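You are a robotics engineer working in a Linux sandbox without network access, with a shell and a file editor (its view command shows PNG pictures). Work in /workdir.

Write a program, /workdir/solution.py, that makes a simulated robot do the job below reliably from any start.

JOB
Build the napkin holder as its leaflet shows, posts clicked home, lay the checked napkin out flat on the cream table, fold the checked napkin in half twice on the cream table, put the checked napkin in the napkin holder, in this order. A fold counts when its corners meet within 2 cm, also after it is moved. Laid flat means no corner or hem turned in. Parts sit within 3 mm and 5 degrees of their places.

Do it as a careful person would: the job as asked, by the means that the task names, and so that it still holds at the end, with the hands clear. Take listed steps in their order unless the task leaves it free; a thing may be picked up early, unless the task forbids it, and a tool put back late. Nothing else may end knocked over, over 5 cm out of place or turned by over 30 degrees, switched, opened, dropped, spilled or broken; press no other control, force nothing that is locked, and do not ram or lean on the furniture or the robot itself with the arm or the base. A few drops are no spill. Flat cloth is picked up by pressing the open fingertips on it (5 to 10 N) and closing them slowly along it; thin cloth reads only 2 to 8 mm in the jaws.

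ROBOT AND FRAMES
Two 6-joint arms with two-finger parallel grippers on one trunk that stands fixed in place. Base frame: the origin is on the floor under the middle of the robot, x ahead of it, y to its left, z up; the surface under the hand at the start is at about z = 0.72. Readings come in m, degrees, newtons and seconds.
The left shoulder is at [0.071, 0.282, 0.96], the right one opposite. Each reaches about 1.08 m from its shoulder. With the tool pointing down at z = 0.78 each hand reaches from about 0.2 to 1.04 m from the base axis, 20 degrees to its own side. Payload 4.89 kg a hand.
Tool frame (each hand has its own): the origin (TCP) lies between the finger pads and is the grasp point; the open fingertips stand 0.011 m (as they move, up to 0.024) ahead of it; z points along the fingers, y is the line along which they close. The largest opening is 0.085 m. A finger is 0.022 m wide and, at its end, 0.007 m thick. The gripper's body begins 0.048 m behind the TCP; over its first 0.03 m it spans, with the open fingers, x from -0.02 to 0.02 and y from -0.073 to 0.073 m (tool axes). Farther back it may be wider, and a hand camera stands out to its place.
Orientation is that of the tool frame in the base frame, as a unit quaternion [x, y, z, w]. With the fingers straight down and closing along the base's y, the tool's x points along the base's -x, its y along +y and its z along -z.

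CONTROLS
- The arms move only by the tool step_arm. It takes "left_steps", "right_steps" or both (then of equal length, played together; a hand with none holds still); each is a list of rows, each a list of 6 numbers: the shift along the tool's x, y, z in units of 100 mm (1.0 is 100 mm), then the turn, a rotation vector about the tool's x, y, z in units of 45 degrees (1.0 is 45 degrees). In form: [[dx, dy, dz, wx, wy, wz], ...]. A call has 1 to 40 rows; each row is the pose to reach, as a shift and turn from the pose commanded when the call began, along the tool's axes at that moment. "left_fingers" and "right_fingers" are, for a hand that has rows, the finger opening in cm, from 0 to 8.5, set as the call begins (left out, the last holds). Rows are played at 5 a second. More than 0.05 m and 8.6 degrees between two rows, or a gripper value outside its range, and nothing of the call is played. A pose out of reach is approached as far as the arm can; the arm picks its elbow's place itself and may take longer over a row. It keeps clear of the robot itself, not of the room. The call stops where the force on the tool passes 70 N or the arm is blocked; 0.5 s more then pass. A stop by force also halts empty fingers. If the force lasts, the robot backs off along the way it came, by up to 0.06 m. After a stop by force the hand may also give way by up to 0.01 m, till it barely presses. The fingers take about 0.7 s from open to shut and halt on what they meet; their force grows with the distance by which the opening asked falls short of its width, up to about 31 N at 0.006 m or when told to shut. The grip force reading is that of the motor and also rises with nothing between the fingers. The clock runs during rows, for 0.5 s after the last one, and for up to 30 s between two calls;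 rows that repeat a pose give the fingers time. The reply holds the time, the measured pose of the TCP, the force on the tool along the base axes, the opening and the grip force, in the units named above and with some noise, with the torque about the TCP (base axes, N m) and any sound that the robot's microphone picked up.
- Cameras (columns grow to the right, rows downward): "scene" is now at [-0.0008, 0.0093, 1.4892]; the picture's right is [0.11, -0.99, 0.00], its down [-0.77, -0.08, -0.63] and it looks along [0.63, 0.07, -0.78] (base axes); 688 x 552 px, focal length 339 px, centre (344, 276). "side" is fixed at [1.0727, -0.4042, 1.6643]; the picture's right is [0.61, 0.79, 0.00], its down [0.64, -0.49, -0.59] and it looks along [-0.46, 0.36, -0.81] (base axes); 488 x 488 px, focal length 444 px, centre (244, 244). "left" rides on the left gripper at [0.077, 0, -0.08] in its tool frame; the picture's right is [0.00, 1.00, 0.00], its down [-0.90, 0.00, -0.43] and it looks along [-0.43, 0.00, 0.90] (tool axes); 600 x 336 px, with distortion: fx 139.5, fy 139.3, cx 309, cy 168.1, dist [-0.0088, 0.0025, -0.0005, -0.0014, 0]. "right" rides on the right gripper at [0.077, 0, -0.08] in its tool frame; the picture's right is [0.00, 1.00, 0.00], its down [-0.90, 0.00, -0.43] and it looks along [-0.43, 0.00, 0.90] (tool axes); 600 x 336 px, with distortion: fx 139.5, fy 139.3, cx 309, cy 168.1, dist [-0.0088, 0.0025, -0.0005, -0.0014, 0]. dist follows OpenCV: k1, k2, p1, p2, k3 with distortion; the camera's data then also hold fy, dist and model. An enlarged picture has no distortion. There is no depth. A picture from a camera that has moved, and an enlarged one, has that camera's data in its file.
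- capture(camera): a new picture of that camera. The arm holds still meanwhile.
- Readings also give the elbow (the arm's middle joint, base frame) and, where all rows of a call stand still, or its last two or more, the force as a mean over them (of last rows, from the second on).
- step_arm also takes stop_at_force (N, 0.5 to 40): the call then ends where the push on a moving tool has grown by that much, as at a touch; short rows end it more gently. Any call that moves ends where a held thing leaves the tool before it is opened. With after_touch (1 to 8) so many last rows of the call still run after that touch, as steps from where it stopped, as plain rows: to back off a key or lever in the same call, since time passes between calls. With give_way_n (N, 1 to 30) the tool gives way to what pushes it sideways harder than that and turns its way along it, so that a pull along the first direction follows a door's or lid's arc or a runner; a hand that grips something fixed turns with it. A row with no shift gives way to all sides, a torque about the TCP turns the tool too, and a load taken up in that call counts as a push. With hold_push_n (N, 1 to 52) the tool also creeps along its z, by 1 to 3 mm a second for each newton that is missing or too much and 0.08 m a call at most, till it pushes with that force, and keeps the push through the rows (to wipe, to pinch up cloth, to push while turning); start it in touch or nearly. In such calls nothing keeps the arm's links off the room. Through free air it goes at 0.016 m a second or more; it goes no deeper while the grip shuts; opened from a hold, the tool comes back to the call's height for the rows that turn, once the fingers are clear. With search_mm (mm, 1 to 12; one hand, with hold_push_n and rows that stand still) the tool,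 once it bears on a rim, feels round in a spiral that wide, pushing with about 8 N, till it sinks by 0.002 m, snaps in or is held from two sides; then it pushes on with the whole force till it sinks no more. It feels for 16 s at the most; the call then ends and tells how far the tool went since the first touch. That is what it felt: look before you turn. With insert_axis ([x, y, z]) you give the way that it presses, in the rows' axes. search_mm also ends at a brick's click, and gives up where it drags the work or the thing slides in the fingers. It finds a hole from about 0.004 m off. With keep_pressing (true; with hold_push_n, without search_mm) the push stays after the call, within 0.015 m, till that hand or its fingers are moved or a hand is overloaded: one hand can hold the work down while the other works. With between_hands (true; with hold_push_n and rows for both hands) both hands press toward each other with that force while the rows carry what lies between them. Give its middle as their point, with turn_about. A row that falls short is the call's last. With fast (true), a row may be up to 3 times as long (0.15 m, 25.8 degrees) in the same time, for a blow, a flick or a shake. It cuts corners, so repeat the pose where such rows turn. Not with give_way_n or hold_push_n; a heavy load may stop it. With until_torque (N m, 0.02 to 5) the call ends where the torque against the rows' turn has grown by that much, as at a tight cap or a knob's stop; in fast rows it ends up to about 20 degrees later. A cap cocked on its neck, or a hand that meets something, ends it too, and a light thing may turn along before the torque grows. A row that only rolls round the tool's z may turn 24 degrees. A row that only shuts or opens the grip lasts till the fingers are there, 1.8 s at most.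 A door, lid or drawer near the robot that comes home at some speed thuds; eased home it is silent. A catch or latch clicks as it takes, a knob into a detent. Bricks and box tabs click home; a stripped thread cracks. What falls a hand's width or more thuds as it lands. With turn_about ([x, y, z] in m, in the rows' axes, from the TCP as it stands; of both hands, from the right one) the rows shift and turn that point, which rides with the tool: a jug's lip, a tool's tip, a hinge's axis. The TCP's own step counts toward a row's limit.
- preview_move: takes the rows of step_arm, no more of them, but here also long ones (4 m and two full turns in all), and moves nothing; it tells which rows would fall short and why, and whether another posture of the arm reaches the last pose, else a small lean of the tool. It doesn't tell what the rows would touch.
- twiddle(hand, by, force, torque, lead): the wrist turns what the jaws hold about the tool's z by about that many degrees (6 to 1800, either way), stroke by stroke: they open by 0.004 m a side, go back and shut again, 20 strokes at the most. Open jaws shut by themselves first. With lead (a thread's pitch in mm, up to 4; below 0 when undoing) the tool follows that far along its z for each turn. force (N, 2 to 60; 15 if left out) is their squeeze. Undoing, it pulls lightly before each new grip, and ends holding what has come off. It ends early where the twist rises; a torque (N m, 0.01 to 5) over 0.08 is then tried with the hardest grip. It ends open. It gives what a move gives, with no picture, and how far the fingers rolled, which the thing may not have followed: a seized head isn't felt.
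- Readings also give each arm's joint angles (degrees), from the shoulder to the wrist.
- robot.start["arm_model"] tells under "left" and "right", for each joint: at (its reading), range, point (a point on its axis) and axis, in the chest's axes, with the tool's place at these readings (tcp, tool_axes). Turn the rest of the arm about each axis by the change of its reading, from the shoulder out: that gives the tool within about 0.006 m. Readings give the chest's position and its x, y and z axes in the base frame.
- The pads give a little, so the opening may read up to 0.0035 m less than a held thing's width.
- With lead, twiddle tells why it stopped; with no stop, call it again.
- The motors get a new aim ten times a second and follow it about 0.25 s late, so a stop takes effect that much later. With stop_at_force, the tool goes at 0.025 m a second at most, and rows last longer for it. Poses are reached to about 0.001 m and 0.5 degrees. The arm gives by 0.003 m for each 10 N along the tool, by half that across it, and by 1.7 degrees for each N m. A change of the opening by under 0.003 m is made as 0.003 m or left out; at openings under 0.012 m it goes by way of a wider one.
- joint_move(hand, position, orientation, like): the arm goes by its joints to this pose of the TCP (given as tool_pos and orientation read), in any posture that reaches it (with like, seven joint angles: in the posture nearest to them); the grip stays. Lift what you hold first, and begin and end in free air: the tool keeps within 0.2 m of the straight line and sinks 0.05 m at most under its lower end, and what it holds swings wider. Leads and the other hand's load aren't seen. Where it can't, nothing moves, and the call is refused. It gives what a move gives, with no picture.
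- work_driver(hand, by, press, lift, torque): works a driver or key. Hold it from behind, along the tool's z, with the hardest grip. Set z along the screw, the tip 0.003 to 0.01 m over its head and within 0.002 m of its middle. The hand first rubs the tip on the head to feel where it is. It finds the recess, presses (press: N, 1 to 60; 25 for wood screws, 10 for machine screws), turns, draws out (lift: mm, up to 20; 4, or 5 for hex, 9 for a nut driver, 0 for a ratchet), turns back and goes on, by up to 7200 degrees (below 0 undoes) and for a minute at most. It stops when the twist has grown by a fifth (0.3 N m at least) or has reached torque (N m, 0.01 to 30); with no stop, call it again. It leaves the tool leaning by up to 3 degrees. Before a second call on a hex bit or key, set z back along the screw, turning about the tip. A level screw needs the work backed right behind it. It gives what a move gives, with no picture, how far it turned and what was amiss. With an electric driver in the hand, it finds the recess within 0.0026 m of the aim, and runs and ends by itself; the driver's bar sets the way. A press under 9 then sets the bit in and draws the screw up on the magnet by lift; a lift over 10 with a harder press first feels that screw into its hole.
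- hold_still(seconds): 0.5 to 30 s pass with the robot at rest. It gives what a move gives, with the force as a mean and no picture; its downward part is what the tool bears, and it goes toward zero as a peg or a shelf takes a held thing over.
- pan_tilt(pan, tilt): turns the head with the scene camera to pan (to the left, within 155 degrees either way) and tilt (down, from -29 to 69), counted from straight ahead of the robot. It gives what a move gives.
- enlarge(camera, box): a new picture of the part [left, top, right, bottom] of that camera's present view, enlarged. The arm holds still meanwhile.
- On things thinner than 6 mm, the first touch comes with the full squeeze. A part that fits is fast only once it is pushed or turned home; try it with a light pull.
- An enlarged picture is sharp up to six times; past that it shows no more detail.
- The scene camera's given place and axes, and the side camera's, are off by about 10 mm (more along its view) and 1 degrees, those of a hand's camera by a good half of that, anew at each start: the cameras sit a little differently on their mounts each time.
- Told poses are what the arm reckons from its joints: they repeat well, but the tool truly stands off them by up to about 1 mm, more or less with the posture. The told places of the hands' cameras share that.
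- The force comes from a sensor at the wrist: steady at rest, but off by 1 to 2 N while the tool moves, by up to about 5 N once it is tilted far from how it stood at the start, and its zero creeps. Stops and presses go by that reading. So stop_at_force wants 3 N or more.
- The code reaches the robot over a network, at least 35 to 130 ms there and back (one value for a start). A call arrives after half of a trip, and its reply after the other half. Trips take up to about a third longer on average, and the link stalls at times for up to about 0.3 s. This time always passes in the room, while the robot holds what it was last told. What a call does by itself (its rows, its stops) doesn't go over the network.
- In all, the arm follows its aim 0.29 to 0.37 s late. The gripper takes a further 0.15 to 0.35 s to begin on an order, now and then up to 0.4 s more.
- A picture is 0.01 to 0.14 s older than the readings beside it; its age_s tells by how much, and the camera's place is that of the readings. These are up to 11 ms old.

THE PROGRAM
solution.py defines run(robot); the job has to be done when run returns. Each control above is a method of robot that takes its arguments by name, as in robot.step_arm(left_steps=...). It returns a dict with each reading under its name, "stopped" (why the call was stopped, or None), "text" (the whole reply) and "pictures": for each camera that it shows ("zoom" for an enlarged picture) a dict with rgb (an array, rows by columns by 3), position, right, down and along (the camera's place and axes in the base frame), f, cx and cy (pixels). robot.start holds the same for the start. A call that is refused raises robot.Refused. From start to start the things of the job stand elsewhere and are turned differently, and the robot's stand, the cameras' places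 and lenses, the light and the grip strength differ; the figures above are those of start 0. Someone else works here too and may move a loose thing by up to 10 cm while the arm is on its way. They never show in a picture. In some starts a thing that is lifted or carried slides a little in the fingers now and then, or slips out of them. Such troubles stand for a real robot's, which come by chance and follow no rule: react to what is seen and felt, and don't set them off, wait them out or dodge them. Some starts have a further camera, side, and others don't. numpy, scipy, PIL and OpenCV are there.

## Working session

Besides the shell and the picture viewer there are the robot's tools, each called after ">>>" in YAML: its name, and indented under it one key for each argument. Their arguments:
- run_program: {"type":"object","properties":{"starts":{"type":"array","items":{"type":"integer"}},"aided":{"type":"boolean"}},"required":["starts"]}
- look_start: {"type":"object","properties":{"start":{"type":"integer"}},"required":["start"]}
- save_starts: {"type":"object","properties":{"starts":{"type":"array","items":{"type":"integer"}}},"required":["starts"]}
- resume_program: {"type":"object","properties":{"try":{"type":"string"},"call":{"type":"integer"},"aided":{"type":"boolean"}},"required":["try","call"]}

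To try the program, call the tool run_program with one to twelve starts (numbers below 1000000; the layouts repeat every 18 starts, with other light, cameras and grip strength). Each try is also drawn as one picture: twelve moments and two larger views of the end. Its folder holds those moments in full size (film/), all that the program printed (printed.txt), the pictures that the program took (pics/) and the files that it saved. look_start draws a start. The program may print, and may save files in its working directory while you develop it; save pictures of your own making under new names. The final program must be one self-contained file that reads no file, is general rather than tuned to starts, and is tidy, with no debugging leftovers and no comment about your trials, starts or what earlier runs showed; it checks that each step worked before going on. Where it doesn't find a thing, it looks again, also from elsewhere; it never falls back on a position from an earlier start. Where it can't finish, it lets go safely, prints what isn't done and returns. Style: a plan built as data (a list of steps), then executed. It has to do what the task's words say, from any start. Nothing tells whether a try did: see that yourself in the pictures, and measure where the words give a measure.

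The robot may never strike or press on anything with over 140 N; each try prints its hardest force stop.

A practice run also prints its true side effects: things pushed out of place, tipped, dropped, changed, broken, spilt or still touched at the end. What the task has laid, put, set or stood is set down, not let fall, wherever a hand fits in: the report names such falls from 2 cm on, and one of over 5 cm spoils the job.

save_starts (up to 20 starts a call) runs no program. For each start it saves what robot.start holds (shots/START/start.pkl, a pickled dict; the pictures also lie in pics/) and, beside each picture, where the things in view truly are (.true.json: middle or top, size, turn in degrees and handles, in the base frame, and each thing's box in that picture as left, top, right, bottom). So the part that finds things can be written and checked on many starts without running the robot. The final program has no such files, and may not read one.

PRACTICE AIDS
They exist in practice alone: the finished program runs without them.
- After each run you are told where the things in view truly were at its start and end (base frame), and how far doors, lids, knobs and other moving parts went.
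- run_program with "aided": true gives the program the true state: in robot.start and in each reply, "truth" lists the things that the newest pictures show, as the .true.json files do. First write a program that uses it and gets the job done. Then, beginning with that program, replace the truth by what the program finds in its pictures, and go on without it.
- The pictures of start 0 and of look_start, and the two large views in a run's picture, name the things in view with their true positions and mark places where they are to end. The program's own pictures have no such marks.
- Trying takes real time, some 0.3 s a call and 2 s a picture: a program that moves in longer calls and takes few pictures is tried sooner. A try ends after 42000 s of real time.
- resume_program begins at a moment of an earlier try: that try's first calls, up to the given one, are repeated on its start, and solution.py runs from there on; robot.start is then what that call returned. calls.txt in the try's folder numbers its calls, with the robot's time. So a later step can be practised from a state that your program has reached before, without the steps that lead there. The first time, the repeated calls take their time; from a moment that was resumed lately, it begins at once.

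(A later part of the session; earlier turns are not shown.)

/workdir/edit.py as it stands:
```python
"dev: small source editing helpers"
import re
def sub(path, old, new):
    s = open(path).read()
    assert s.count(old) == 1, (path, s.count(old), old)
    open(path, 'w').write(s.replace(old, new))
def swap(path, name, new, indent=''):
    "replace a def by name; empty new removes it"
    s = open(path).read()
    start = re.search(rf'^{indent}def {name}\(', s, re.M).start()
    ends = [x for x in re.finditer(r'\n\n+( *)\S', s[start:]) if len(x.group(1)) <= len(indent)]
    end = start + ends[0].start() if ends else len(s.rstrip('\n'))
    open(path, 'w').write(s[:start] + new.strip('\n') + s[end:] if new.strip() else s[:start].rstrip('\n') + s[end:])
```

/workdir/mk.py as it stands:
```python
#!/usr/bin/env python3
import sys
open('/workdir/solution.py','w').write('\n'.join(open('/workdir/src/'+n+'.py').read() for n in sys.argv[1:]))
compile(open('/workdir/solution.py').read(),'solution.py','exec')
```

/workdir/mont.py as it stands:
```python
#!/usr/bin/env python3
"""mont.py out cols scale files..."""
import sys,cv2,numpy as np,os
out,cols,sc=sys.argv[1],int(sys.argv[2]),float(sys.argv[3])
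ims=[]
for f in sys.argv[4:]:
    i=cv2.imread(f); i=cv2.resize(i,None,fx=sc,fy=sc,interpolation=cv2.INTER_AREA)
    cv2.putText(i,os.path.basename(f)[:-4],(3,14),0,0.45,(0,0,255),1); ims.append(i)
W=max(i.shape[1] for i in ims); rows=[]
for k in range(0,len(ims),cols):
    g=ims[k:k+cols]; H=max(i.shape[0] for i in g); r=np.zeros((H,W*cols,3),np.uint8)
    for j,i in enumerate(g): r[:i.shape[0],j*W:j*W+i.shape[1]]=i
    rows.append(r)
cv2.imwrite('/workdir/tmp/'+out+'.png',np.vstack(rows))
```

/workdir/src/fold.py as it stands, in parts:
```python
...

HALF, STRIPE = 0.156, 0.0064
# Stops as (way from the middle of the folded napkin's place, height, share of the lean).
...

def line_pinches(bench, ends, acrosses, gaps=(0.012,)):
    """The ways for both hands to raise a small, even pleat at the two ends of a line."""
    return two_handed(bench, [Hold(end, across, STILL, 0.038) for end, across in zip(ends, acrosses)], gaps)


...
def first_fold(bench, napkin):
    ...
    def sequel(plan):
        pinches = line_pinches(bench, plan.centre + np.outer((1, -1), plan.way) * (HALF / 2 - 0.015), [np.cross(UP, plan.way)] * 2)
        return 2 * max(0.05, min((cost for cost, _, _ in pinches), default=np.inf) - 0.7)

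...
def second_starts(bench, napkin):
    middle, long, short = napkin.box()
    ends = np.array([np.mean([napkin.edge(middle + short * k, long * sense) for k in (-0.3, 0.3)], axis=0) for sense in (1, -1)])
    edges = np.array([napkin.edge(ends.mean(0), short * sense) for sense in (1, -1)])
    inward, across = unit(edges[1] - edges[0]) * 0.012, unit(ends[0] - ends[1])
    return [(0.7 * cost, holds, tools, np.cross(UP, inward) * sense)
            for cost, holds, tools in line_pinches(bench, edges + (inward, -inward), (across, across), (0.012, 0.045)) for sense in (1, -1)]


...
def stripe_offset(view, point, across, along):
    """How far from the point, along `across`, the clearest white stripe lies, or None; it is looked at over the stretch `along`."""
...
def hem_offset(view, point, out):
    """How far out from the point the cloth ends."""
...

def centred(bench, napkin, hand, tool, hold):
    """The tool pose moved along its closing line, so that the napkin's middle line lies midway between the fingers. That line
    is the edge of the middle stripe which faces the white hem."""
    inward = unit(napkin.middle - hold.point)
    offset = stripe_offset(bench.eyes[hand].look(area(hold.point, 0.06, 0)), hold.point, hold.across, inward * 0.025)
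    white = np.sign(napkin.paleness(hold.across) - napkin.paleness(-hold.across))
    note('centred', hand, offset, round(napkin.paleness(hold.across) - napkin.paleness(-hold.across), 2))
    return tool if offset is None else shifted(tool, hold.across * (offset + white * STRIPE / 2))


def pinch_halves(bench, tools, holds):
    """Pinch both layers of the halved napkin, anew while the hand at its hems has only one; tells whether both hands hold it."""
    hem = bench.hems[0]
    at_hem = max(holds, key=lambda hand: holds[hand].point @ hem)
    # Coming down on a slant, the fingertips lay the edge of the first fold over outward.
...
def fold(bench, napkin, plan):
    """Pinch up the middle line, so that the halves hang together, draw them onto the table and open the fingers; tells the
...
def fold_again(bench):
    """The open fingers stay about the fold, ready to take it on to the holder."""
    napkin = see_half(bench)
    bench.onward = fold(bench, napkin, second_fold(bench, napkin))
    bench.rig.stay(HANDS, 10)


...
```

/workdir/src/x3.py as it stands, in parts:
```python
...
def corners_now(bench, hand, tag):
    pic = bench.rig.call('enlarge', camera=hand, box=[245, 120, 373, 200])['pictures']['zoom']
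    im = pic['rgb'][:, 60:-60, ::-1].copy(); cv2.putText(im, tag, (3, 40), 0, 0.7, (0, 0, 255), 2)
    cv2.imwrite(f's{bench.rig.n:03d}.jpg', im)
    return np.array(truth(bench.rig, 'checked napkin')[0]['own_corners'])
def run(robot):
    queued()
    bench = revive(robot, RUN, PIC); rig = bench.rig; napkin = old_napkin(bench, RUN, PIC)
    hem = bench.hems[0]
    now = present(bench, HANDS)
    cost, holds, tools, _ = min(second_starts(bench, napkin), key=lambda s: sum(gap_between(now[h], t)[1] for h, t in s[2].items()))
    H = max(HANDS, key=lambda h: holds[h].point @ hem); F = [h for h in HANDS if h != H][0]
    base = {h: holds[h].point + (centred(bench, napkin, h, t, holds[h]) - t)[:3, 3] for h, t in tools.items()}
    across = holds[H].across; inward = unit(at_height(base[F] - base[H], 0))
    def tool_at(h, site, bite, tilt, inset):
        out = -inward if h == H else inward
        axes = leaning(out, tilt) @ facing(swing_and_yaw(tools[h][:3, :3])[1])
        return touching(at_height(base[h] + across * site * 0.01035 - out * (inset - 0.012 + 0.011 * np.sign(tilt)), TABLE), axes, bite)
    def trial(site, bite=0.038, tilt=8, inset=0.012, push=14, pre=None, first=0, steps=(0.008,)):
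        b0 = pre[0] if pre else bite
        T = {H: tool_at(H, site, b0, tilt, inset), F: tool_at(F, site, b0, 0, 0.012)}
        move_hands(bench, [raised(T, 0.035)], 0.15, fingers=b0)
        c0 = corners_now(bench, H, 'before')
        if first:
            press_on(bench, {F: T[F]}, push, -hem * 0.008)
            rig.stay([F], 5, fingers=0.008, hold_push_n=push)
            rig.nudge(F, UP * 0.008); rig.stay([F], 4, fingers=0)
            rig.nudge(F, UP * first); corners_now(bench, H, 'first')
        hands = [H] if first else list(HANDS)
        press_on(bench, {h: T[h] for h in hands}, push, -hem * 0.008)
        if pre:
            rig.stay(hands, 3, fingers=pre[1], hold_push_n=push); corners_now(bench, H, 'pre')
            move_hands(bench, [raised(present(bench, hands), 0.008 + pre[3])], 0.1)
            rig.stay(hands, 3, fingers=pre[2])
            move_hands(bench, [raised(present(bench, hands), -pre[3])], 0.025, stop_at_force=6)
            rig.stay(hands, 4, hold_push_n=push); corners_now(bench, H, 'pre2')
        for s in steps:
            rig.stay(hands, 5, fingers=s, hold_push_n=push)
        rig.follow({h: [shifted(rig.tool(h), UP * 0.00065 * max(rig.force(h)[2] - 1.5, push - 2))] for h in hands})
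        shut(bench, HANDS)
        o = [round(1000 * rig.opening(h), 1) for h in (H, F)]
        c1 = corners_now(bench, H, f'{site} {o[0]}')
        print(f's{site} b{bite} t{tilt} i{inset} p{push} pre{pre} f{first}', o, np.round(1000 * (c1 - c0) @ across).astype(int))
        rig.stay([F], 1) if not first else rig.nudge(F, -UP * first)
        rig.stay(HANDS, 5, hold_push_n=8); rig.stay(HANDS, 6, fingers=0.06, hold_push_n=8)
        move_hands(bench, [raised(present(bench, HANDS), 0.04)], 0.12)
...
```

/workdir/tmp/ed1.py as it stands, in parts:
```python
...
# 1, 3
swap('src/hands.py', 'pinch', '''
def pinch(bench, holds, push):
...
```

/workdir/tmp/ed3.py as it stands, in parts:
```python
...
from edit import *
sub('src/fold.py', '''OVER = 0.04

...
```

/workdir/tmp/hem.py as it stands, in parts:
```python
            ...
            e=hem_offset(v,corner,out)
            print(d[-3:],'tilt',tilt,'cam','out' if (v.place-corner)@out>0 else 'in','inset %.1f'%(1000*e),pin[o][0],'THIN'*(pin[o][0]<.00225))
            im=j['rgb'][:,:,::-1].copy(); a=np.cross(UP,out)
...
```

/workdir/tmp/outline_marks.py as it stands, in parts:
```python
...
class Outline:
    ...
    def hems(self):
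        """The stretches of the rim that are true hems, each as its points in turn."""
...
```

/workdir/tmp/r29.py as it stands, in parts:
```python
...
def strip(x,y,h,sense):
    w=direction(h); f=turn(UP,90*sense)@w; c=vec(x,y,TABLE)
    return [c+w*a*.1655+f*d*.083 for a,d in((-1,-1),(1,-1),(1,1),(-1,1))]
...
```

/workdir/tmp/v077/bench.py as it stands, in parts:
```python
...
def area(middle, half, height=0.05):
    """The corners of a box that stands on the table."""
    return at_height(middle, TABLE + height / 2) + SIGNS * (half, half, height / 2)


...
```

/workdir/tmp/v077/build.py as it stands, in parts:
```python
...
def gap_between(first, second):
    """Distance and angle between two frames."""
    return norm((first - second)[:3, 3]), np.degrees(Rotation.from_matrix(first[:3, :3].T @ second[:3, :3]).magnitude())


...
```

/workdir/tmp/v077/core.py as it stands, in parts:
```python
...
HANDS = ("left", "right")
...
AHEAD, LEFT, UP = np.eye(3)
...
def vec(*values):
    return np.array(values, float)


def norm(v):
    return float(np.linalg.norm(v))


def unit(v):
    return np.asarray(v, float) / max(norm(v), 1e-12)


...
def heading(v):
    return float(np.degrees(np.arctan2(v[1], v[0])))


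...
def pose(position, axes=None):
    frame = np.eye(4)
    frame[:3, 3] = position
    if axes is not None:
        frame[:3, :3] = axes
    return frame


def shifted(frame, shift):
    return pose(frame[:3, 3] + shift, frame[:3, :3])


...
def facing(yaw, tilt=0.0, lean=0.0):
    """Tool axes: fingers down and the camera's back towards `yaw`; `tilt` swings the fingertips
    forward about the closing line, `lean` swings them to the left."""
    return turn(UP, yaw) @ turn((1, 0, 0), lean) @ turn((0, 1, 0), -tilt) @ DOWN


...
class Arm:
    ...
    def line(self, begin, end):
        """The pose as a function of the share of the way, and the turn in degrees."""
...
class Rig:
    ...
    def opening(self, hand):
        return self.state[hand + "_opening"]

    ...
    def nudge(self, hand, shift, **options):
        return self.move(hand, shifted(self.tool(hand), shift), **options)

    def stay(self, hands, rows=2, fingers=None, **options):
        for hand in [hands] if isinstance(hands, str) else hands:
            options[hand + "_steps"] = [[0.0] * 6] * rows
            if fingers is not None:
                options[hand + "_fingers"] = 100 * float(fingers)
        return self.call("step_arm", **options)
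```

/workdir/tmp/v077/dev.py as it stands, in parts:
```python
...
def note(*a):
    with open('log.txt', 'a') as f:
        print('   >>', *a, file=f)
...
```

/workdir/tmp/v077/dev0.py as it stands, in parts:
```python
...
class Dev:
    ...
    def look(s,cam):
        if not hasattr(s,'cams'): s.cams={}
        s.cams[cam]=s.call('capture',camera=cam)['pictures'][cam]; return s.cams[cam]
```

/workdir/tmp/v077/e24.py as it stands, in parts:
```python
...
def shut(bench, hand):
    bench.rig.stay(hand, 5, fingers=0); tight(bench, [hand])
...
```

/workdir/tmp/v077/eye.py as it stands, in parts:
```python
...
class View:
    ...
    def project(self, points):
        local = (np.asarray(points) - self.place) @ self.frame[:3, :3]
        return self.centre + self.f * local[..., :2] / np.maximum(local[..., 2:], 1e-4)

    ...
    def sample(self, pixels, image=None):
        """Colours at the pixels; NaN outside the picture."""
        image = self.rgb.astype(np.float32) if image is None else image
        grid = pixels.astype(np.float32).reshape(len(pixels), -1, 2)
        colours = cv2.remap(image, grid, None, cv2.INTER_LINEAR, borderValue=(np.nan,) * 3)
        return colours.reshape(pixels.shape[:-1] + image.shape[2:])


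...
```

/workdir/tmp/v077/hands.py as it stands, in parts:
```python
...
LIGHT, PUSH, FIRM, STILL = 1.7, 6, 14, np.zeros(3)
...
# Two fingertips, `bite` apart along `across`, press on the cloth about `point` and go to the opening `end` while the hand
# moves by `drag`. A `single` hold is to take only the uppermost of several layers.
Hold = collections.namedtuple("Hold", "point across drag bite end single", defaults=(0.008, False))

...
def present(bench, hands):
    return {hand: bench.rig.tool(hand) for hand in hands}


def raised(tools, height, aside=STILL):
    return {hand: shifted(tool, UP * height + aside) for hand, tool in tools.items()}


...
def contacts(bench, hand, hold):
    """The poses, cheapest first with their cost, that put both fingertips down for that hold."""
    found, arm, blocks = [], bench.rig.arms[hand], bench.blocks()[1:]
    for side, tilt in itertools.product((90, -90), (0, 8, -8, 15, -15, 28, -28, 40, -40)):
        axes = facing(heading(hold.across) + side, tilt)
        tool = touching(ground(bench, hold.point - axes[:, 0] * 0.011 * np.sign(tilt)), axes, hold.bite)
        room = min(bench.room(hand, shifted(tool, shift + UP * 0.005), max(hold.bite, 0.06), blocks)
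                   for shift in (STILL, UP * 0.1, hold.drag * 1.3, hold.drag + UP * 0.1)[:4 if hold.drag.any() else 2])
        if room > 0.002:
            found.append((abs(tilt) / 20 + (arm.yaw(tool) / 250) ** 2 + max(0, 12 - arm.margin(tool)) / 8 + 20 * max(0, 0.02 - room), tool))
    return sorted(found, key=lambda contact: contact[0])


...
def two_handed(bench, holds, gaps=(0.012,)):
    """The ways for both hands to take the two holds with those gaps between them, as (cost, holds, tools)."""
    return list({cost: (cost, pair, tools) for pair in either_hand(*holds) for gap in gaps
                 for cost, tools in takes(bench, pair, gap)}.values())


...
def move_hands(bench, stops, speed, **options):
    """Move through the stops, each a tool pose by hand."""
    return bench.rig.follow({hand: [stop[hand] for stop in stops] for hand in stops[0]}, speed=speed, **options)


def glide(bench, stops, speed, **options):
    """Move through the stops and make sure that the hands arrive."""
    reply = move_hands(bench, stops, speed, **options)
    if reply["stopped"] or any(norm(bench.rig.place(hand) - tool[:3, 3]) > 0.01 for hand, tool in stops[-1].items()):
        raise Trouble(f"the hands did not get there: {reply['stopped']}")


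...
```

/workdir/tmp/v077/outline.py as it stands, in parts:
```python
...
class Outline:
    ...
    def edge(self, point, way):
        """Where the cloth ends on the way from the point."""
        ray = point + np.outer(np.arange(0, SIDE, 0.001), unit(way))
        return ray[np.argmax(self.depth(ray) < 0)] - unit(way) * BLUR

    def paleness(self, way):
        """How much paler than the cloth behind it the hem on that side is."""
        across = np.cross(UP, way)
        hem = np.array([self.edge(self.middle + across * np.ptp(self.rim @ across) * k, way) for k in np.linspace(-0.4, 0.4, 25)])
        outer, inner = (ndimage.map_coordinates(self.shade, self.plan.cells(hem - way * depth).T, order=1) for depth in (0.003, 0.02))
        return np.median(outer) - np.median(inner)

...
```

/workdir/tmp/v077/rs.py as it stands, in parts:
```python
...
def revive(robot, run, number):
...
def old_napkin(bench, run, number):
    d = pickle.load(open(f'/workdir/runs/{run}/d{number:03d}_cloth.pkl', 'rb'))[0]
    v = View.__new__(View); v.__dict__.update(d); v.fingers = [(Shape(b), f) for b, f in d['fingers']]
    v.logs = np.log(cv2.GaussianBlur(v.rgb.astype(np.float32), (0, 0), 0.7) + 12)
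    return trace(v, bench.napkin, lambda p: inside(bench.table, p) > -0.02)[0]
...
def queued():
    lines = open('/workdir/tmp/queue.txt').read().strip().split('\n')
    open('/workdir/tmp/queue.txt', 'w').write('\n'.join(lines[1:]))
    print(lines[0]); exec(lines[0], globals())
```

View /workdir/tmp/x.png

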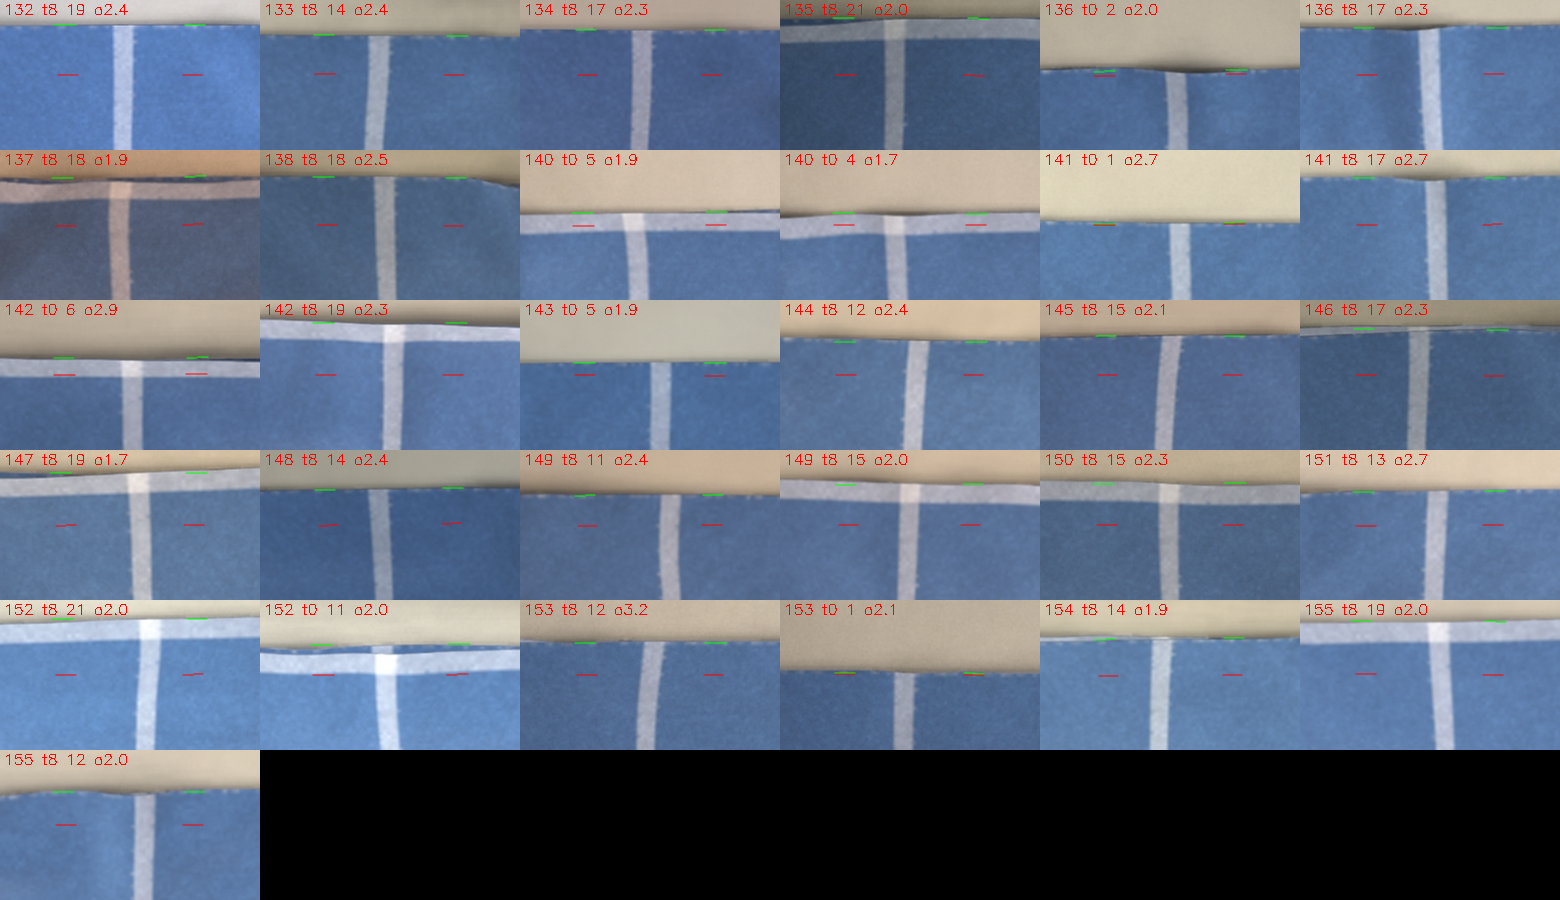

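```bash
cd /workdir; python3 - <<'E'
import re
s=open('tmp/hem.py').read()
s=s.replace("print(d[-3:],'tilt'","""c0=np.array(s['truth']['own_corners']); A=norm(c0[0]-c0[1])>.2; a_=np.cross(UP,out)
            prof=lambda dd: np.median(v.sample(v.project(corner+out*(e-dd)+np.outer(np.linspace(-.03,.03,21),a_)),v.logs[...,0]))
            white=max(prof(.003),prof(.006))-prof(.016)>.25
            low=((2,3) if white else (0,1)) if A else ((1,2) if white else (3,0))
            face=np.sign((c0[low[1]]-c0[low[0]])@a_)
            print('low',low,'face',face,'white',white,d[-3:],'tilt'""")
open('tmp/hem2.py','w').write(s)
E
python3 tmp/hem2.py 076 077 | sort
```

```text
low (0, 1) face -1.0 white False 136 tilt 0 cam out inset 1.5 0.002 THIN
low (0, 1) face -1.0 white False 136 tilt 8 cam out inset 17.0 0.0023 
low (0, 1) face -1.0 white False 141 tilt 0 cam out inset 0.5 0.0027 
low (0, 1) face -1.0 white False 141 tilt 8 cam out inset 17.0 0.0027 
low (0, 1) face -1.0 white False 144 tilt 8 cam out inset 12.0 0.0024 
low (0, 1) face -1.0 white False 149 tilt 8 cam out inset 11.0 0.0024 
low (0, 1) face -1.0 white False 151 tilt 8 cam out inset 12.5 0.0027 
low (0, 1) face -1.0 white False 155 tilt 8 cam out inset 12.0 0.002 THIN
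low (1, 2) face -1.0 white True 142 tilt 0 cam out inset 6.0 0.0029 
low (1, 2) face -1.0 white True 142 tilt 8 cam out inset 19.0 0.0023 
low (1, 2) face -1.0 white True 147 tilt 8 cam out inset 18.5 0.0017 THIN
low (1, 2) face -1.0 white True 152 tilt 8 cam out inset 20.5 0.002 THIN
low (1, 2) face -1.0 white True 155 tilt 8 cam out inset 19.0 0.002 THIN
low (2, 3) face -1.0 white True 135 tilt 8 cam out inset 20.5 0.002 THIN
low (2, 3) face -1.0 white True 137 tilt 8 cam out inset 17.5 0.0019 THIN
low (2, 3) face -1.0 white True 140 tilt 0 cam out inset 4.0 0.0017 THIN
low (2, 3) face -1.0 white True 140 tilt 0 cam out inset 4.5 0.0019 THIN
low (2, 3) face -1.0 white True 149 tilt 8 cam out inset 15.0 0.002 THIN
low (2, 3) face -1.0 white True 150 tilt 8 cam out inset 15.0 0.0023 
low (2, 3) face -1.0 white True 152 tilt 0 cam out inset 10.5 0.002 THIN
low (3, 0) face -1.0 white False 132 tilt 8 cam out inset 18.5 0.0024 
low (3, 0) face -1.0 white False 133 tilt 8 cam out inset 14.0 0.0024 
low (3, 0) face -1.0 white False 134 tilt 8 cam out inset 16.5 0.0023 
low (3, 0) face -1.0 white False 138 tilt 8 cam out inset 17.5 0.0025 
low (3, 0) face -1.0 white False 145 tilt 8 cam out inset 14.5 0.0021 THIN
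low (3, 0) face -1.0 white False 146 tilt 8 cam out inset 16.5 0.0023 
low (3, 0) face -1.0 white False 148 tilt 8 cam out inset 13.5 0.0024 
low (3, 0) face -1.0 white False 153 tilt 0 cam out inset 0.5 0.0021 THIN
low (3, 0) face -1.0 white False 153 tilt 8 cam out inset 11.5 0.0032 
low (3, 0) face -1.0 white False 154 tilt 8 cam out inset 13.5 0.0019 THIN
low (3, 0) face 1.0 white False 143 tilt 0 cam out inset 4.5 0.0019 THIN
```

```bash
cd /workdir; python3 - <<'E'
import edit
edit.sub('src/hands.py','''# moves by `drag`. A `single` hold is to take only the uppermost of several layers.
Hold = collections.namedtuple("Hold", "point across drag bite end single", defaults=(0.008, False))''','''# moves by `drag`. A `single` hold is to take only the uppermost of several layers. With `lean`, the hand has to lean that way.
Hold = collections.namedtuple("Hold", "point across drag bite end single lean", defaults=(0.008, False, STILL))''')
edit.sub('src/hands.py','''        axes = facing(heading(hold.across) + side, tilt)
''','''        axes = facing(heading(hold.across) + side, tilt)
        if -axes[:, 2] @ hold.lean < 0.1 * norm(hold.lean):
            continue
''')
edit.sub('src/fold.py','''def line_pinches(bench, ends, acrosses, gaps=(0.012,)):
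    """The ways for both hands to raise a small, even pleat at the two ends of a line."""
    return two_handed(bench, [Hold(end, across, STILL, 0.038) for end, across in zip(ends, acrosses)], gaps)''','''def line_pinches(bench, ends, acrosses, gaps=(0.012,), hem=STILL):
    """The ways for both hands to raise a small, even pleat at the two ends of a line. Where two hems lie on each other at its
    first end, facing the way `hem`, only the fingertips' corners press on them, which drives the lower one too."""
    return two_handed(bench, [Hold(end, across, STILL, 0.038, lean=lean) for end, across, lean in zip(ends, acrosses, (hem, STILL))], gaps)''')
edit.sub('src/fold.py','''        pinches = line_pinches(bench, plan.centre + np.outer((1, -1), plan.way) * (HALF / 2 - 0.015), [np.cross(UP, plan.way)] * 2)''','''        pinches = line_pinches(bench, plan.centre + np.outer((1, -1), plan.way) * (HALF / 2 - 0.015), [np.cross(UP, plan.way)] * 2)''')
edit.sub('src/fold.py','''    edges = np.array([napkin.edge(ends.mean(0), short * sense) for sense in (1, -1)])
    inward, across = unit(edges[1] - edges[0]) * 0.012, unit(ends[0] - ends[1])
    return [(0.7 * cost, holds, tools, np.cross(UP, inward) * sense)
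            for cost, holds, tools in line_pinches(bench, edges + (inward, -inward), (across, across), (0.012, 0.045)) for sense in (1, -1)]''','''    hem, across = unit(short) * np.sign(short @ bench.hems[0]), unit(ends[0] - ends[1])
    points = [napkin.edge(ends.mean(0), out) - out * inset for out, inset in ((hem, 0), (-hem, 0.012))]
    return [(0.7 * cost, holds, tools, np.cross(UP, hem) * sense)
            for cost, holds, tools in line_pinches(bench, points, (across, across), (0.012, 0.045), hem) for sense in (1, -1)]''')
edit.swap('src/fold.py','centred','''def centred(bench, napkin, hand, tool, hold):
    """The tool pose moved so that the napkin's middle line lies midway between the fingers, and leaning fingers press just
    inside the hem. That line is the edge of the middle stripe which faces the white hem."""
    view = bench.eyes[hand].look(area(hold.point, 0.06, 0))
    offset = stripe_offset(view, hold.point, hold.across, unit(napkin.middle - hold.point) * 0.025)
    if offset is not None:
        white = np.sign(napkin.paleness(hold.across) - napkin.paleness(-hold.across))
        tool = shifted(tool, hold.across * (offset + white * STRIPE / 2))
    note('centred', hand, offset, round(napkin.paleness(hold.across) - napkin.paleness(-hold.across), 2))
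    if hold.lean.any():
        tool = shifted(tool, hold.lean * (np.clip(hem_offset(view, hold.point, hold.lean), -0.008, 0.014) - HEM))
        note('hem', hem_offset(view, hold.point, hold.lean), 'white' * bool(napkin.paleness(hold.lean) > 0.15))
    return tool
''',0)
edit.sub('src/fold.py','HALF, STRIPE = 0.156, 0.0064','HALF, STRIPE, HEM = 0.156, 0.0064, 0.005')
E
cat > src/x4.py <<'E'
RUN, PIC = '077_start147', 82
def run(robot):
    queued()
    bench = revive(robot, RUN, PIC); rig = bench.rig; bench.seen = old_napkin(bench, RUN, PIC)
    bench.holder = pose(vec(.661, -.198, bench.holder[2, 3]), bench.holder[:3, :3])
    G = globals(); hov = hover; G['AGAIN'] = False
    def quick(b, t, h):
        if max(gap_between(rig.tool(k), v)[1] for k, v in t.items()) > 25: return hov(b, t, h)
        glide(b, [raised(t, 0.1)], 0.15, fingers=0.038)
    G['hover'] = quick
    try: fold_again(bench)
    finally: print("".join(l[6:].split(" tool")[0].strip() + "\n" for l in open("log.txt") if l.startswith("   >>") and l.split()[1] in ('hem', 'pinch', 'fold', 'down')))
E
./mk.py core eye fit find outline bench build hands room flat fold dev rs x4; cat > tmp/queue.txt <<'E'
HEM=0.002
HEM=0.006
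HEM=0.010
E
grep -n "def centred" -A16 src/fold.py | head -24
```

```text
120:def centred(bench, napkin, hand, tool, hold):
121-    """The tool pose moved along its closing line, so that the napkin's middle line lies midway between the fingers. That line
122-    is the edge of the middle stripe which faces the white hem."""
123-    inward = unit(napkin.middle - hold.point)
124-    offset = stripe_offset(bench.eyes[hand].look(area(hold.point, 0.06, 0)), hold.point, hold.across, inward * 0.025)
125-    white = np.sign(napkin.paleness(hold.across) - napkin.paleness(-hold.across))
126-    note('centred', hand, offset, round(napkin.paleness(hold.across) - napkin.paleness(-hold.across), 2))
127-    return tool if offset is None else shifted(tool, hold.across * (offset + white * STRIPE / 2))
128-
129-
130-def pinch_halves(bench, tools, holds):
131-    """Pinch both layers of the halved napkin, anew while the hand at its hems has only one; tells whether both hands hold it."""
132-    hem = bench.hems[0]
133-    at_hem = max(holds, key=lambda hand: holds[hand].point @ hem)
134-    # Coming down on a slant, the fingertips lay the edge of the first fold over outward.
135-    press_on(bench, tools, FIRM, -hem * 0.008)
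136-    for tries_left in (2, 1, 0):Traceback (most recent call last):
  File "<stdin>", line 24, in <module>
  File "/workdir/edit.py", line 10, in swap
    start = re.search(rf'^{indent}def {name}\(', s, re.M).start()
            ^^^^^^^^^^^^^^^^^^^^^^^^^^^^^^^^^^^^^^^^^^^^^^^^^^^
AttributeError: 'NoneType' object has no attribute 'start'
```

>>> resume_program:
  try: "077_start147"
  call: 552
  aided: true

```text
start 147: the program ran to its end; ended at 1210 s after 37 calls; force stops 0; side effects: nh napkin is still touched; picture: runs/083_start147/film.png
truly, at the start (base frame, m): oak slat middle [0.52, 0.038, 0.736], turned -88.0 degrees; oak slat middle [0.467, -0.04, 0.736], turned -101.0 degrees; oak slat middle [0.723, -0.295, 0.736], turned -153.0 degrees; oak slat middle [0.69, -0.176, 0.736], turned -1.0 degrees; grooved post middle [0.613, -0.126, 0.735], turned -56.0 degrees; grooved post middle [0.585, -0.239, 0.735], turned 72.0 degrees; grooved post middle [0.498, -0.293, 0.735], turned -146.0 degrees; grooved post middle [0.499, -0.213, 0.735], turned 42.0 degrees; checked napkin middle [0.726, 0.487, 0.744], its own corners [[0.68, 0.533, 0.721], [0.73, 0.402, 0.727], [0.808, 0.537, 0.731], [0.717, 0.624, 0.721]], 21% lying open; cream table top [0.785, -0.27, 0.72], turned -90.0 degrees; napkin holder top [0.69, 0.045, 0.732], turned -90.0 degrees; napkin holder middle [0.69, 0.045, 0.73], turned -90.0 degrees
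truly, at the end (base frame, m): oak slat middle [0.663, -0.087, 0.76], turned 179.0 degrees; oak slat middle [0.659, -0.308, 0.76], turned -1.0 degrees; oak slat middle [0.771, -0.199, 0.76], turned -91.0 degrees; oak slat middle [0.552, -0.195, 0.76], turned -91.0 degrees; grooved post middle [0.553, -0.086, 0.756], turned 179.0 degrees; grooved post middle [0.773, -0.089, 0.756], turned 179.0 degrees; grooved post middle [0.549, -0.306, 0.756], turned -2.0 degrees; checked napkin middle [0.597, 0.09, 0.727], its own corners [[0.545, -0.026, 0.726], [0.55, 0.16, 0.721], [0.481, 0.051, 0.721], [0.539, -0.007, 0.722]], 35% lying open; napkin holder top [0.661, -0.198, 0.732], turned -91.0 degrees; napkin holder middle [0.661, -0.198, 0.73], turned -91.0 degrees; napkin holder leaflet middle [0.936, -0.062, 0.853], turned -89.0 degrees
HEM=0.002
fold [('l', [0.631, 0.125], -90, 0), ('r', [0.631, -0.014], 90, 8)]
pinch [(0.002, 20.6), (0.002, 29.6)]
pinch [(0.002, 21.9), (0.002, 34.9)]
pinch [(0.002, 29.6), (0.002, 19.5)]
down o 0.002 [[545, -26, 6], [550, 160, 1], [481, 51, 1], [539, -7, 2]] d [186, 129, 82, 20, 100, 167]
```

```bash
cd /workdir; python3 - <<'E'
import edit
edit.swap('src/fold.py','centred','''def centred(bench, napkin, hand, tool, hold):
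    """The tool pose moved so that the napkin's middle line lies midway between the fingers, and leaning fingers press just
    inside the hem. That line is the edge of the middle stripe which faces the white hem."""
    view = bench.eyes[hand].look(area(hold.point, 0.06, 0))
    offset = stripe_offset(view, hold.point, hold.across, unit(napkin.middle - hold.point) * 0.025)
    if offset is not None:
        white = np.sign(napkin.paleness(hold.across) - napkin.paleness(-hold.across))
        tool = shifted(tool, hold.across * (offset + white * STRIPE / 2))
    note('centred', hand, offset, round(napkin.paleness(hold.across) - napkin.paleness(-hold.across), 2))
    if hold.lean.any():
        tool = shifted(tool, hold.lean * (np.clip(hem_offset(view, hold.point, hold.lean), -0.008, 0.014) - HEM))
        note('hem', hem_offset(view, hold.point, hold.lean), 'white' * bool(napkin.paleness(hold.lean) > 0.15))
    return tool
''','')
edit.sub('src/fold.py','HALF, STRIPE = 0.156, 0.0064','HALF, STRIPE, HEM = 0.156, 0.0064, 0.005')
E
grep -n "def centred" -A19 src/fold.py | tail -8; python3 lg.py 083_start147 0 24 | cut -c1-200; ./mont.py x 3 1 runs/083_*/s*thin*.jpg runs/083_*/s*r_shut*.jpg
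```

```text
132-    return tool
133-
134-
135-def pinch_halves(bench, tools, holds):
136-    """Pinch both layers of the halved napkin, anew while the hand at its hems has only one; tells whether both hands hold it."""
137-    hem = bench.hems[0]
138-    at_hem = max(holds, key=lambda hand: holds[hand].point @ hem)
139-    # Coming down on a slant, the fingertips lay the edge of the first fold over outward.

 0: fold [('l', [0.631, 0.1], -90, 0), ('r', [0.631, -0.0], 90, 8)]
 0: plan 0.4 spin 0 way 0 35
 2: unmoved 0 45
 3: centred left -0.0 0.47
 4: centred right 0.0 0.47
#6 l[0.6291,0.1247,0.7458]F[-0.2,0.9,-0.3]o0.0375 r[0.6342,-0.0136,0.7459]F[-0.6,1.0,0.9]o0.0381 
#7 l[0.63,0.1243,0.7442]F[-3.1,2.8,13.5]o0.0384 r[0.6343,-0.0132,0.7449]F[-1.4,-1.7,13.6]o0.0384 
#8 l[0.6298,0.1238,0.7458]F[-0.8,0.0,14.8]o0.0081 r[0.6346,-0.0121,0.7466]F[-2.9,2.3,14.7]o0.0067 
 11: pinch [(0.002, 20.6), (0.002, 29.6)]
 12: thin o 0.0 [[780, -15, 2], [787, -15, 1], [479, -23, 3], [489, -27, 1]] d [7, 308, 11, 291, 301, 298] tool []
#13 l[0.6298,0.1245,0.7457]F[-3.5,2.9,15.0]o0.002 r[0.6344,-0.012,0.7463]F[-3.1,-0.3,13.5]o0.002 
#14 l[0.6302,0.1243,0.7439]F[-1.1,3.3,13.1]o0.0389 r[0.6346,-0.0117,0.7445]F[-1.8,-0.4,14.6]o0.0392 
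#15 l[0.6299,0.1245,0.7458]F[-1.1,0.4,15.1]o0.0076 r[0.6348,-0.0112,0.7465]F[-1.7,2.9,14.3]o0.0056 
 18: pinch [(0.002, 21.9), (0.002, 34.9)]
 19: thin o 0.0 [[779, -15, 2], [786, -15, 1], [482, -23, 3], [491, -27, 1]] d [7, 304, 10, 288, 297, 295] tool []
#20 l[0.6298,0.1246,0.7459]F[-3.5,2.8,14.2]o0.002 r[0.6347,-0.0108,0.7466]F[-1.6,0.0,12.7]o0.002 
#21 l[0.6298,0.1242,0.7439]F[-1.5,2.6,15.4]o0.0392 r[0.6351,-0.011,0.7445]F[-1.5,1.0,12.8]o0.0389 
#22 l[0.6299,0.1241,0.7458]F[-0.8,0.2,13.4]o0.0067 r[0.6348,-0.0103,0.7465]F[-0.5,1.2,14.3]o0.0081 
```

View /workdir/tmp/x.png

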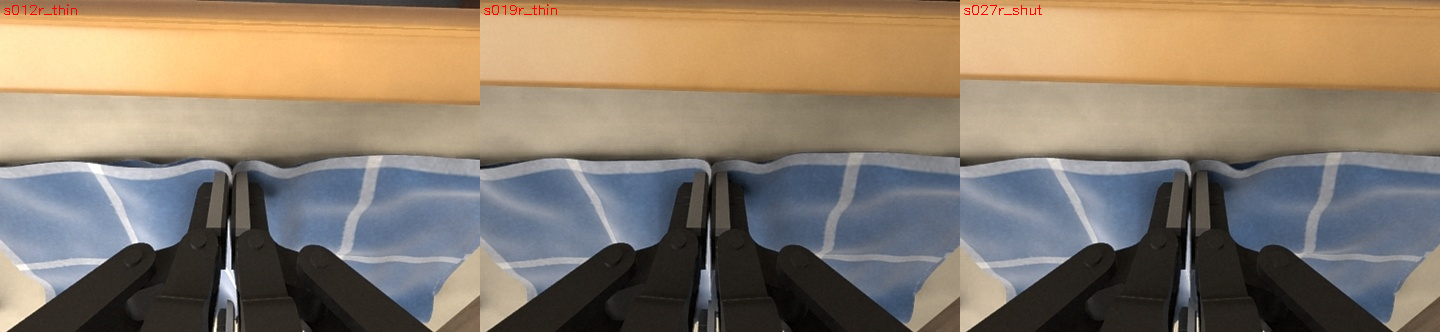

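```bash
cd /workdir; python3 - <<'E'
import edit
edit.sub('src/x3.py','first=0, steps=(0.008,)):','first=0, steps=(0.008,), relift=(), rebite=.038):')
edit.sub('src/x3.py','''        rig.stay([F], 1) if not first''','''        if relift:
            at = present(bench, HANDS)
            for z in relift:
                move_hands(bench, [raised(at, z)], 0.06); c2 = corners_now(bench, H, f'lift {z}')
                print('lift', z, np.round(1000 * (c2 - c0) @ across).astype(int))
            rig.stay([H], 3, fingers=rebite); corners_now(bench, H, 'open')
            move_hands(bench, [raised({H: T[H]}, 0.002)], 0.025, stop_at_force=6)
            rig.stay([H], 4, hold_push_n=push); corners_now(bench, H, 'press')
            rig.stay([H], 5, fingers=0.008, hold_push_n=push)
            rig.nudge(H, UP * 0.008); shut(bench, [H])
            c1 = corners_now(bench, H, f'again {rig.opening(H)}')
            print('again', rig.opening(H), np.round(1000 * (c1 - c0) @ across).astype(int))
        if len(TRIALS) == 1: return
        rig.stay([F], 1) if not first''')
edit.sub('src/x3.py','''    across = holds[H].across;''','''    base[H] = base[H] + holds[H].lean * (HEM - 0.012)
    across = holds[H].across;''')
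E
./mk.py core eye fit find outline bench build hands room flat fold dev rs x3; cat > tmp/queue.txt <<'E'
TRIALS=[dict(site=0,inset=.016,relift=(.02,.04,.06,.03,.0))]
TRIALS=[dict(site=0,inset=.016,push=24)]
TRIALS=[dict(site=0,inset=.010)]
E
```

```text
(no output)
```

>>> resume_program:
  try: "077_start147"
  call: 552
  aided: true

```text
start 147: the program ran to its end; ended at 1186 s after 30 calls; force stops 0; side effects: nh napkin is still touched; picture: runs/084_start147/film.png
truly, at the start (base frame, m): oak slat middle [0.52, 0.038, 0.736], turned -88.0 degrees; oak slat middle [0.467, -0.04, 0.736], turned -101.0 degrees; oak slat middle [0.723, -0.295, 0.736], turned -153.0 degrees; oak slat middle [0.69, -0.176, 0.736], turned -1.0 degrees; grooved post middle [0.613, -0.126, 0.735], turned -56.0 degrees; grooved post middle [0.585, -0.239, 0.735], turned 72.0 degrees; grooved post middle [0.498, -0.293, 0.735], turned -146.0 degrees; grooved post middle [0.499, -0.213, 0.735], turned 42.0 degrees; checked napkin middle [0.726, 0.487, 0.744], its own corners [[0.68, 0.533, 0.721], [0.73, 0.402, 0.727], [0.808, 0.537, 0.731], [0.717, 0.624, 0.721]], 21% lying open; cream table top [0.785, -0.27, 0.72], turned -90.0 degrees; napkin holder top [0.69, 0.045, 0.732], turned -90.0 degrees; napkin holder middle [0.69, 0.045, 0.73], turned -90.0 degrees
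truly, at the end (base frame, m): oak slat middle [0.663, -0.087, 0.76], turned 179.0 degrees; oak slat middle [0.659, -0.308, 0.76], turned -1.0 degrees; oak slat middle [0.771, -0.199, 0.76], turned -91.0 degrees; oak slat middle [0.552, -0.195, 0.76], turned -91.0 degrees; grooved post middle [0.553, -0.086, 0.756], turned 179.0 degrees; grooved post middle [0.769, -0.309, 0.756], turned 178.0 degrees; grooved post middle [0.773, -0.089, 0.756], turned 179.0 degrees; grooved post middle [0.549, -0.306, 0.756], turned -2.0 degrees; checked napkin middle [0.624, 0.052, 0.724], its own corners [[0.752, -0.033, 0.721], [0.758, -0.032, 0.721], [0.485, -0.02, 0.723], [0.499, -0.031, 0.721]], 42% lying open; cream table top [0.785, -0.27, 0.72], turned -90.0 degrees; napkin holder top [0.661, -0.198, 0.732], turned -91.0 degrees; napkin holder middle [0.661, -0.198, 0.73], turned -91.0 degrees; napkin holder leaflet middle [0.936, -0.062, 0.853], turned -89.0 degrees
TRIALS=[dict(site=0,inset=.016,relift=(.02,.04,.06,.03,.0))]
s0 b0.038 t8 i0.016 p14 preNone f0 [2.0, 1.7] [-17 -17  16  16]
lift 0.02 [-18 -17  16  16]
lift 0.04 [-25 -19  21  25]
lift 0.06 [-39 -24  30  39]
lift 0.03 [-38 -24  29  38]
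lift 0.0 [-34 -19  26  32]
again 0.0028 [-48 -36  24  30]
```

>>> resume_program:
  try: "077_start147"
  call: 552
  aided: true

```text
start 147: the program ran to its end; ended at 1169 s after 11 calls; force stops 0; side effects: nh napkin is still touched; picture: runs/085_start147/film.png
truly, at the start (base frame, m): oak slat middle [0.52, 0.038, 0.736], turned -88.0 degrees; oak slat middle [0.467, -0.04, 0.736], turned -101.0 degrees; oak slat middle [0.723, -0.295, 0.736], turned -153.0 degrees; oak slat middle [0.69, -0.176, 0.736], turned -1.0 degrees; grooved post middle [0.613, -0.126, 0.735], turned -56.0 degrees; grooved post middle [0.585, -0.239, 0.735], turned 72.0 degrees; grooved post middle [0.498, -0.293, 0.735], turned -146.0 degrees; grooved post middle [0.499, -0.213, 0.735], turned 42.0 degrees; checked napkin middle [0.726, 0.487, 0.744], its own corners [[0.68, 0.533, 0.721], [0.73, 0.402, 0.727], [0.808, 0.537, 0.731], [0.717, 0.624, 0.721]], 21% lying open; cream table top [0.785, -0.27, 0.72], turned -90.0 degrees; napkin holder top [0.69, 0.045, 0.732], turned -90.0 degrees; napkin holder middle [0.69, 0.045, 0.73], turned -90.0 degrees
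truly, at the end (base frame, m): oak slat middle [0.663, -0.087, 0.76], turned 179.0 degrees; oak slat middle [0.659, -0.308, 0.76], turned -1.0 degrees; oak slat middle [0.771, -0.199, 0.76], turned -91.0 degrees; oak slat middle [0.552, -0.195, 0.76], turned -91.0 degrees; grooved post middle [0.553, -0.086, 0.756], turned 179.0 degrees; grooved post middle [0.769, -0.309, 0.756], turned 178.0 degrees; grooved post middle [0.773, -0.089, 0.756], turned 179.0 degrees; grooved post middle [0.549, -0.306, 0.756], turned -2.0 degrees; checked napkin middle [0.629, 0.055, 0.723], its own corners [[0.785, -0.012, 0.721], [0.781, -0.018, 0.721], [0.474, -0.021, 0.723], [0.483, -0.025, 0.721]], 45% lying open; cream table top [0.785, -0.27, 0.72], turned -90.0 degrees; napkin holder top [0.661, -0.198, 0.732], turned -91.0 degrees; napkin holder middle [0.661, -0.198, 0.73], turned -91.0 degrees; napkin holder leaflet middle [0.936, -0.062, 0.853], turned -89.0 degrees
TRIALS=[dict(site=0,inset=.016,push=24)]
s0 b0.038 t8 i0.016 p24 preNone f0 [1.7, 2.0] [-15 -13  13  14]
```

>>> resume_program:
  try: "077_start147"
  call: 552
  aided: true

```text
start 147: the program ran to its end; ended at 1169 s after 11 calls; force stops 0; side effects: nh napkin is still touched; picture: runs/086_start147/film.png
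truly, at the start (base frame, m): oak slat middle [0.52, 0.038, 0.736], turned -88.0 degrees; oak slat middle [0.467, -0.04, 0.736], turned -101.0 degrees; oak slat middle [0.723, -0.295, 0.736], turned -153.0 degrees; oak slat middle [0.69, -0.176, 0.736], turned -1.0 degrees; grooved post middle [0.613, -0.126, 0.735], turned -56.0 degrees; grooved post middle [0.585, -0.239, 0.735], turned 72.0 degrees; grooved post middle [0.498, -0.293, 0.735], turned -146.0 degrees; grooved post middle [0.499, -0.213, 0.735], turned 42.0 degrees; checked napkin middle [0.726, 0.487, 0.744], its own corners [[0.68, 0.533, 0.721], [0.73, 0.402, 0.727], [0.808, 0.537, 0.731], [0.717, 0.624, 0.721]], 21% lying open; cream table top [0.785, -0.27, 0.72], turned -90.0 degrees; napkin holder top [0.69, 0.045, 0.732], turned -90.0 degrees; napkin holder middle [0.69, 0.045, 0.73], turned -90.0 degrees
truly, at the end (base frame, m): oak slat middle [0.663, -0.087, 0.76], turned 179.0 degrees; oak slat middle [0.659, -0.308, 0.76], turned -1.0 degrees; oak slat middle [0.771, -0.199, 0.76], turned -91.0 degrees; oak slat middle [0.552, -0.195, 0.76], turned -91.0 degrees; grooved post middle [0.553, -0.086, 0.756], turned 179.0 degrees; grooved post middle [0.769, -0.309, 0.756], turned 178.0 degrees; grooved post middle [0.773, -0.089, 0.756], turned 179.0 degrees; grooved post middle [0.549, -0.306, 0.756], turned -2.0 degrees; checked napkin middle [0.63, 0.055, 0.723], its own corners [[0.783, -0.013, 0.722], [0.787, -0.015, 0.721], [0.472, -0.019, 0.723], [0.485, -0.025, 0.721]], 45% lying open; cream table top [0.785, -0.27, 0.72], turned -90.0 degrees; napkin holder top [0.661, -0.198, 0.732], turned -91.0 degrees; napkin holder middle [0.661, -0.198, 0.73], turned -91.0 degrees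; napkin holder leaflet middle [0.936, -0.062, 0.853], turned -89.0 degrees
TRIALS=[dict(site=0,inset=.010)]
s0 b0.038 t8 i0.01 p14 preNone f0 [2.0, 2.0] [-17  -7  11  16]
```

```bash
cd /workdir; ./mont.py x 5 0.75 runs/084_*/s*.jpg runs/085_*/s*.jpg runs/086_*/s*.jpg
```

```text
(no output)
```

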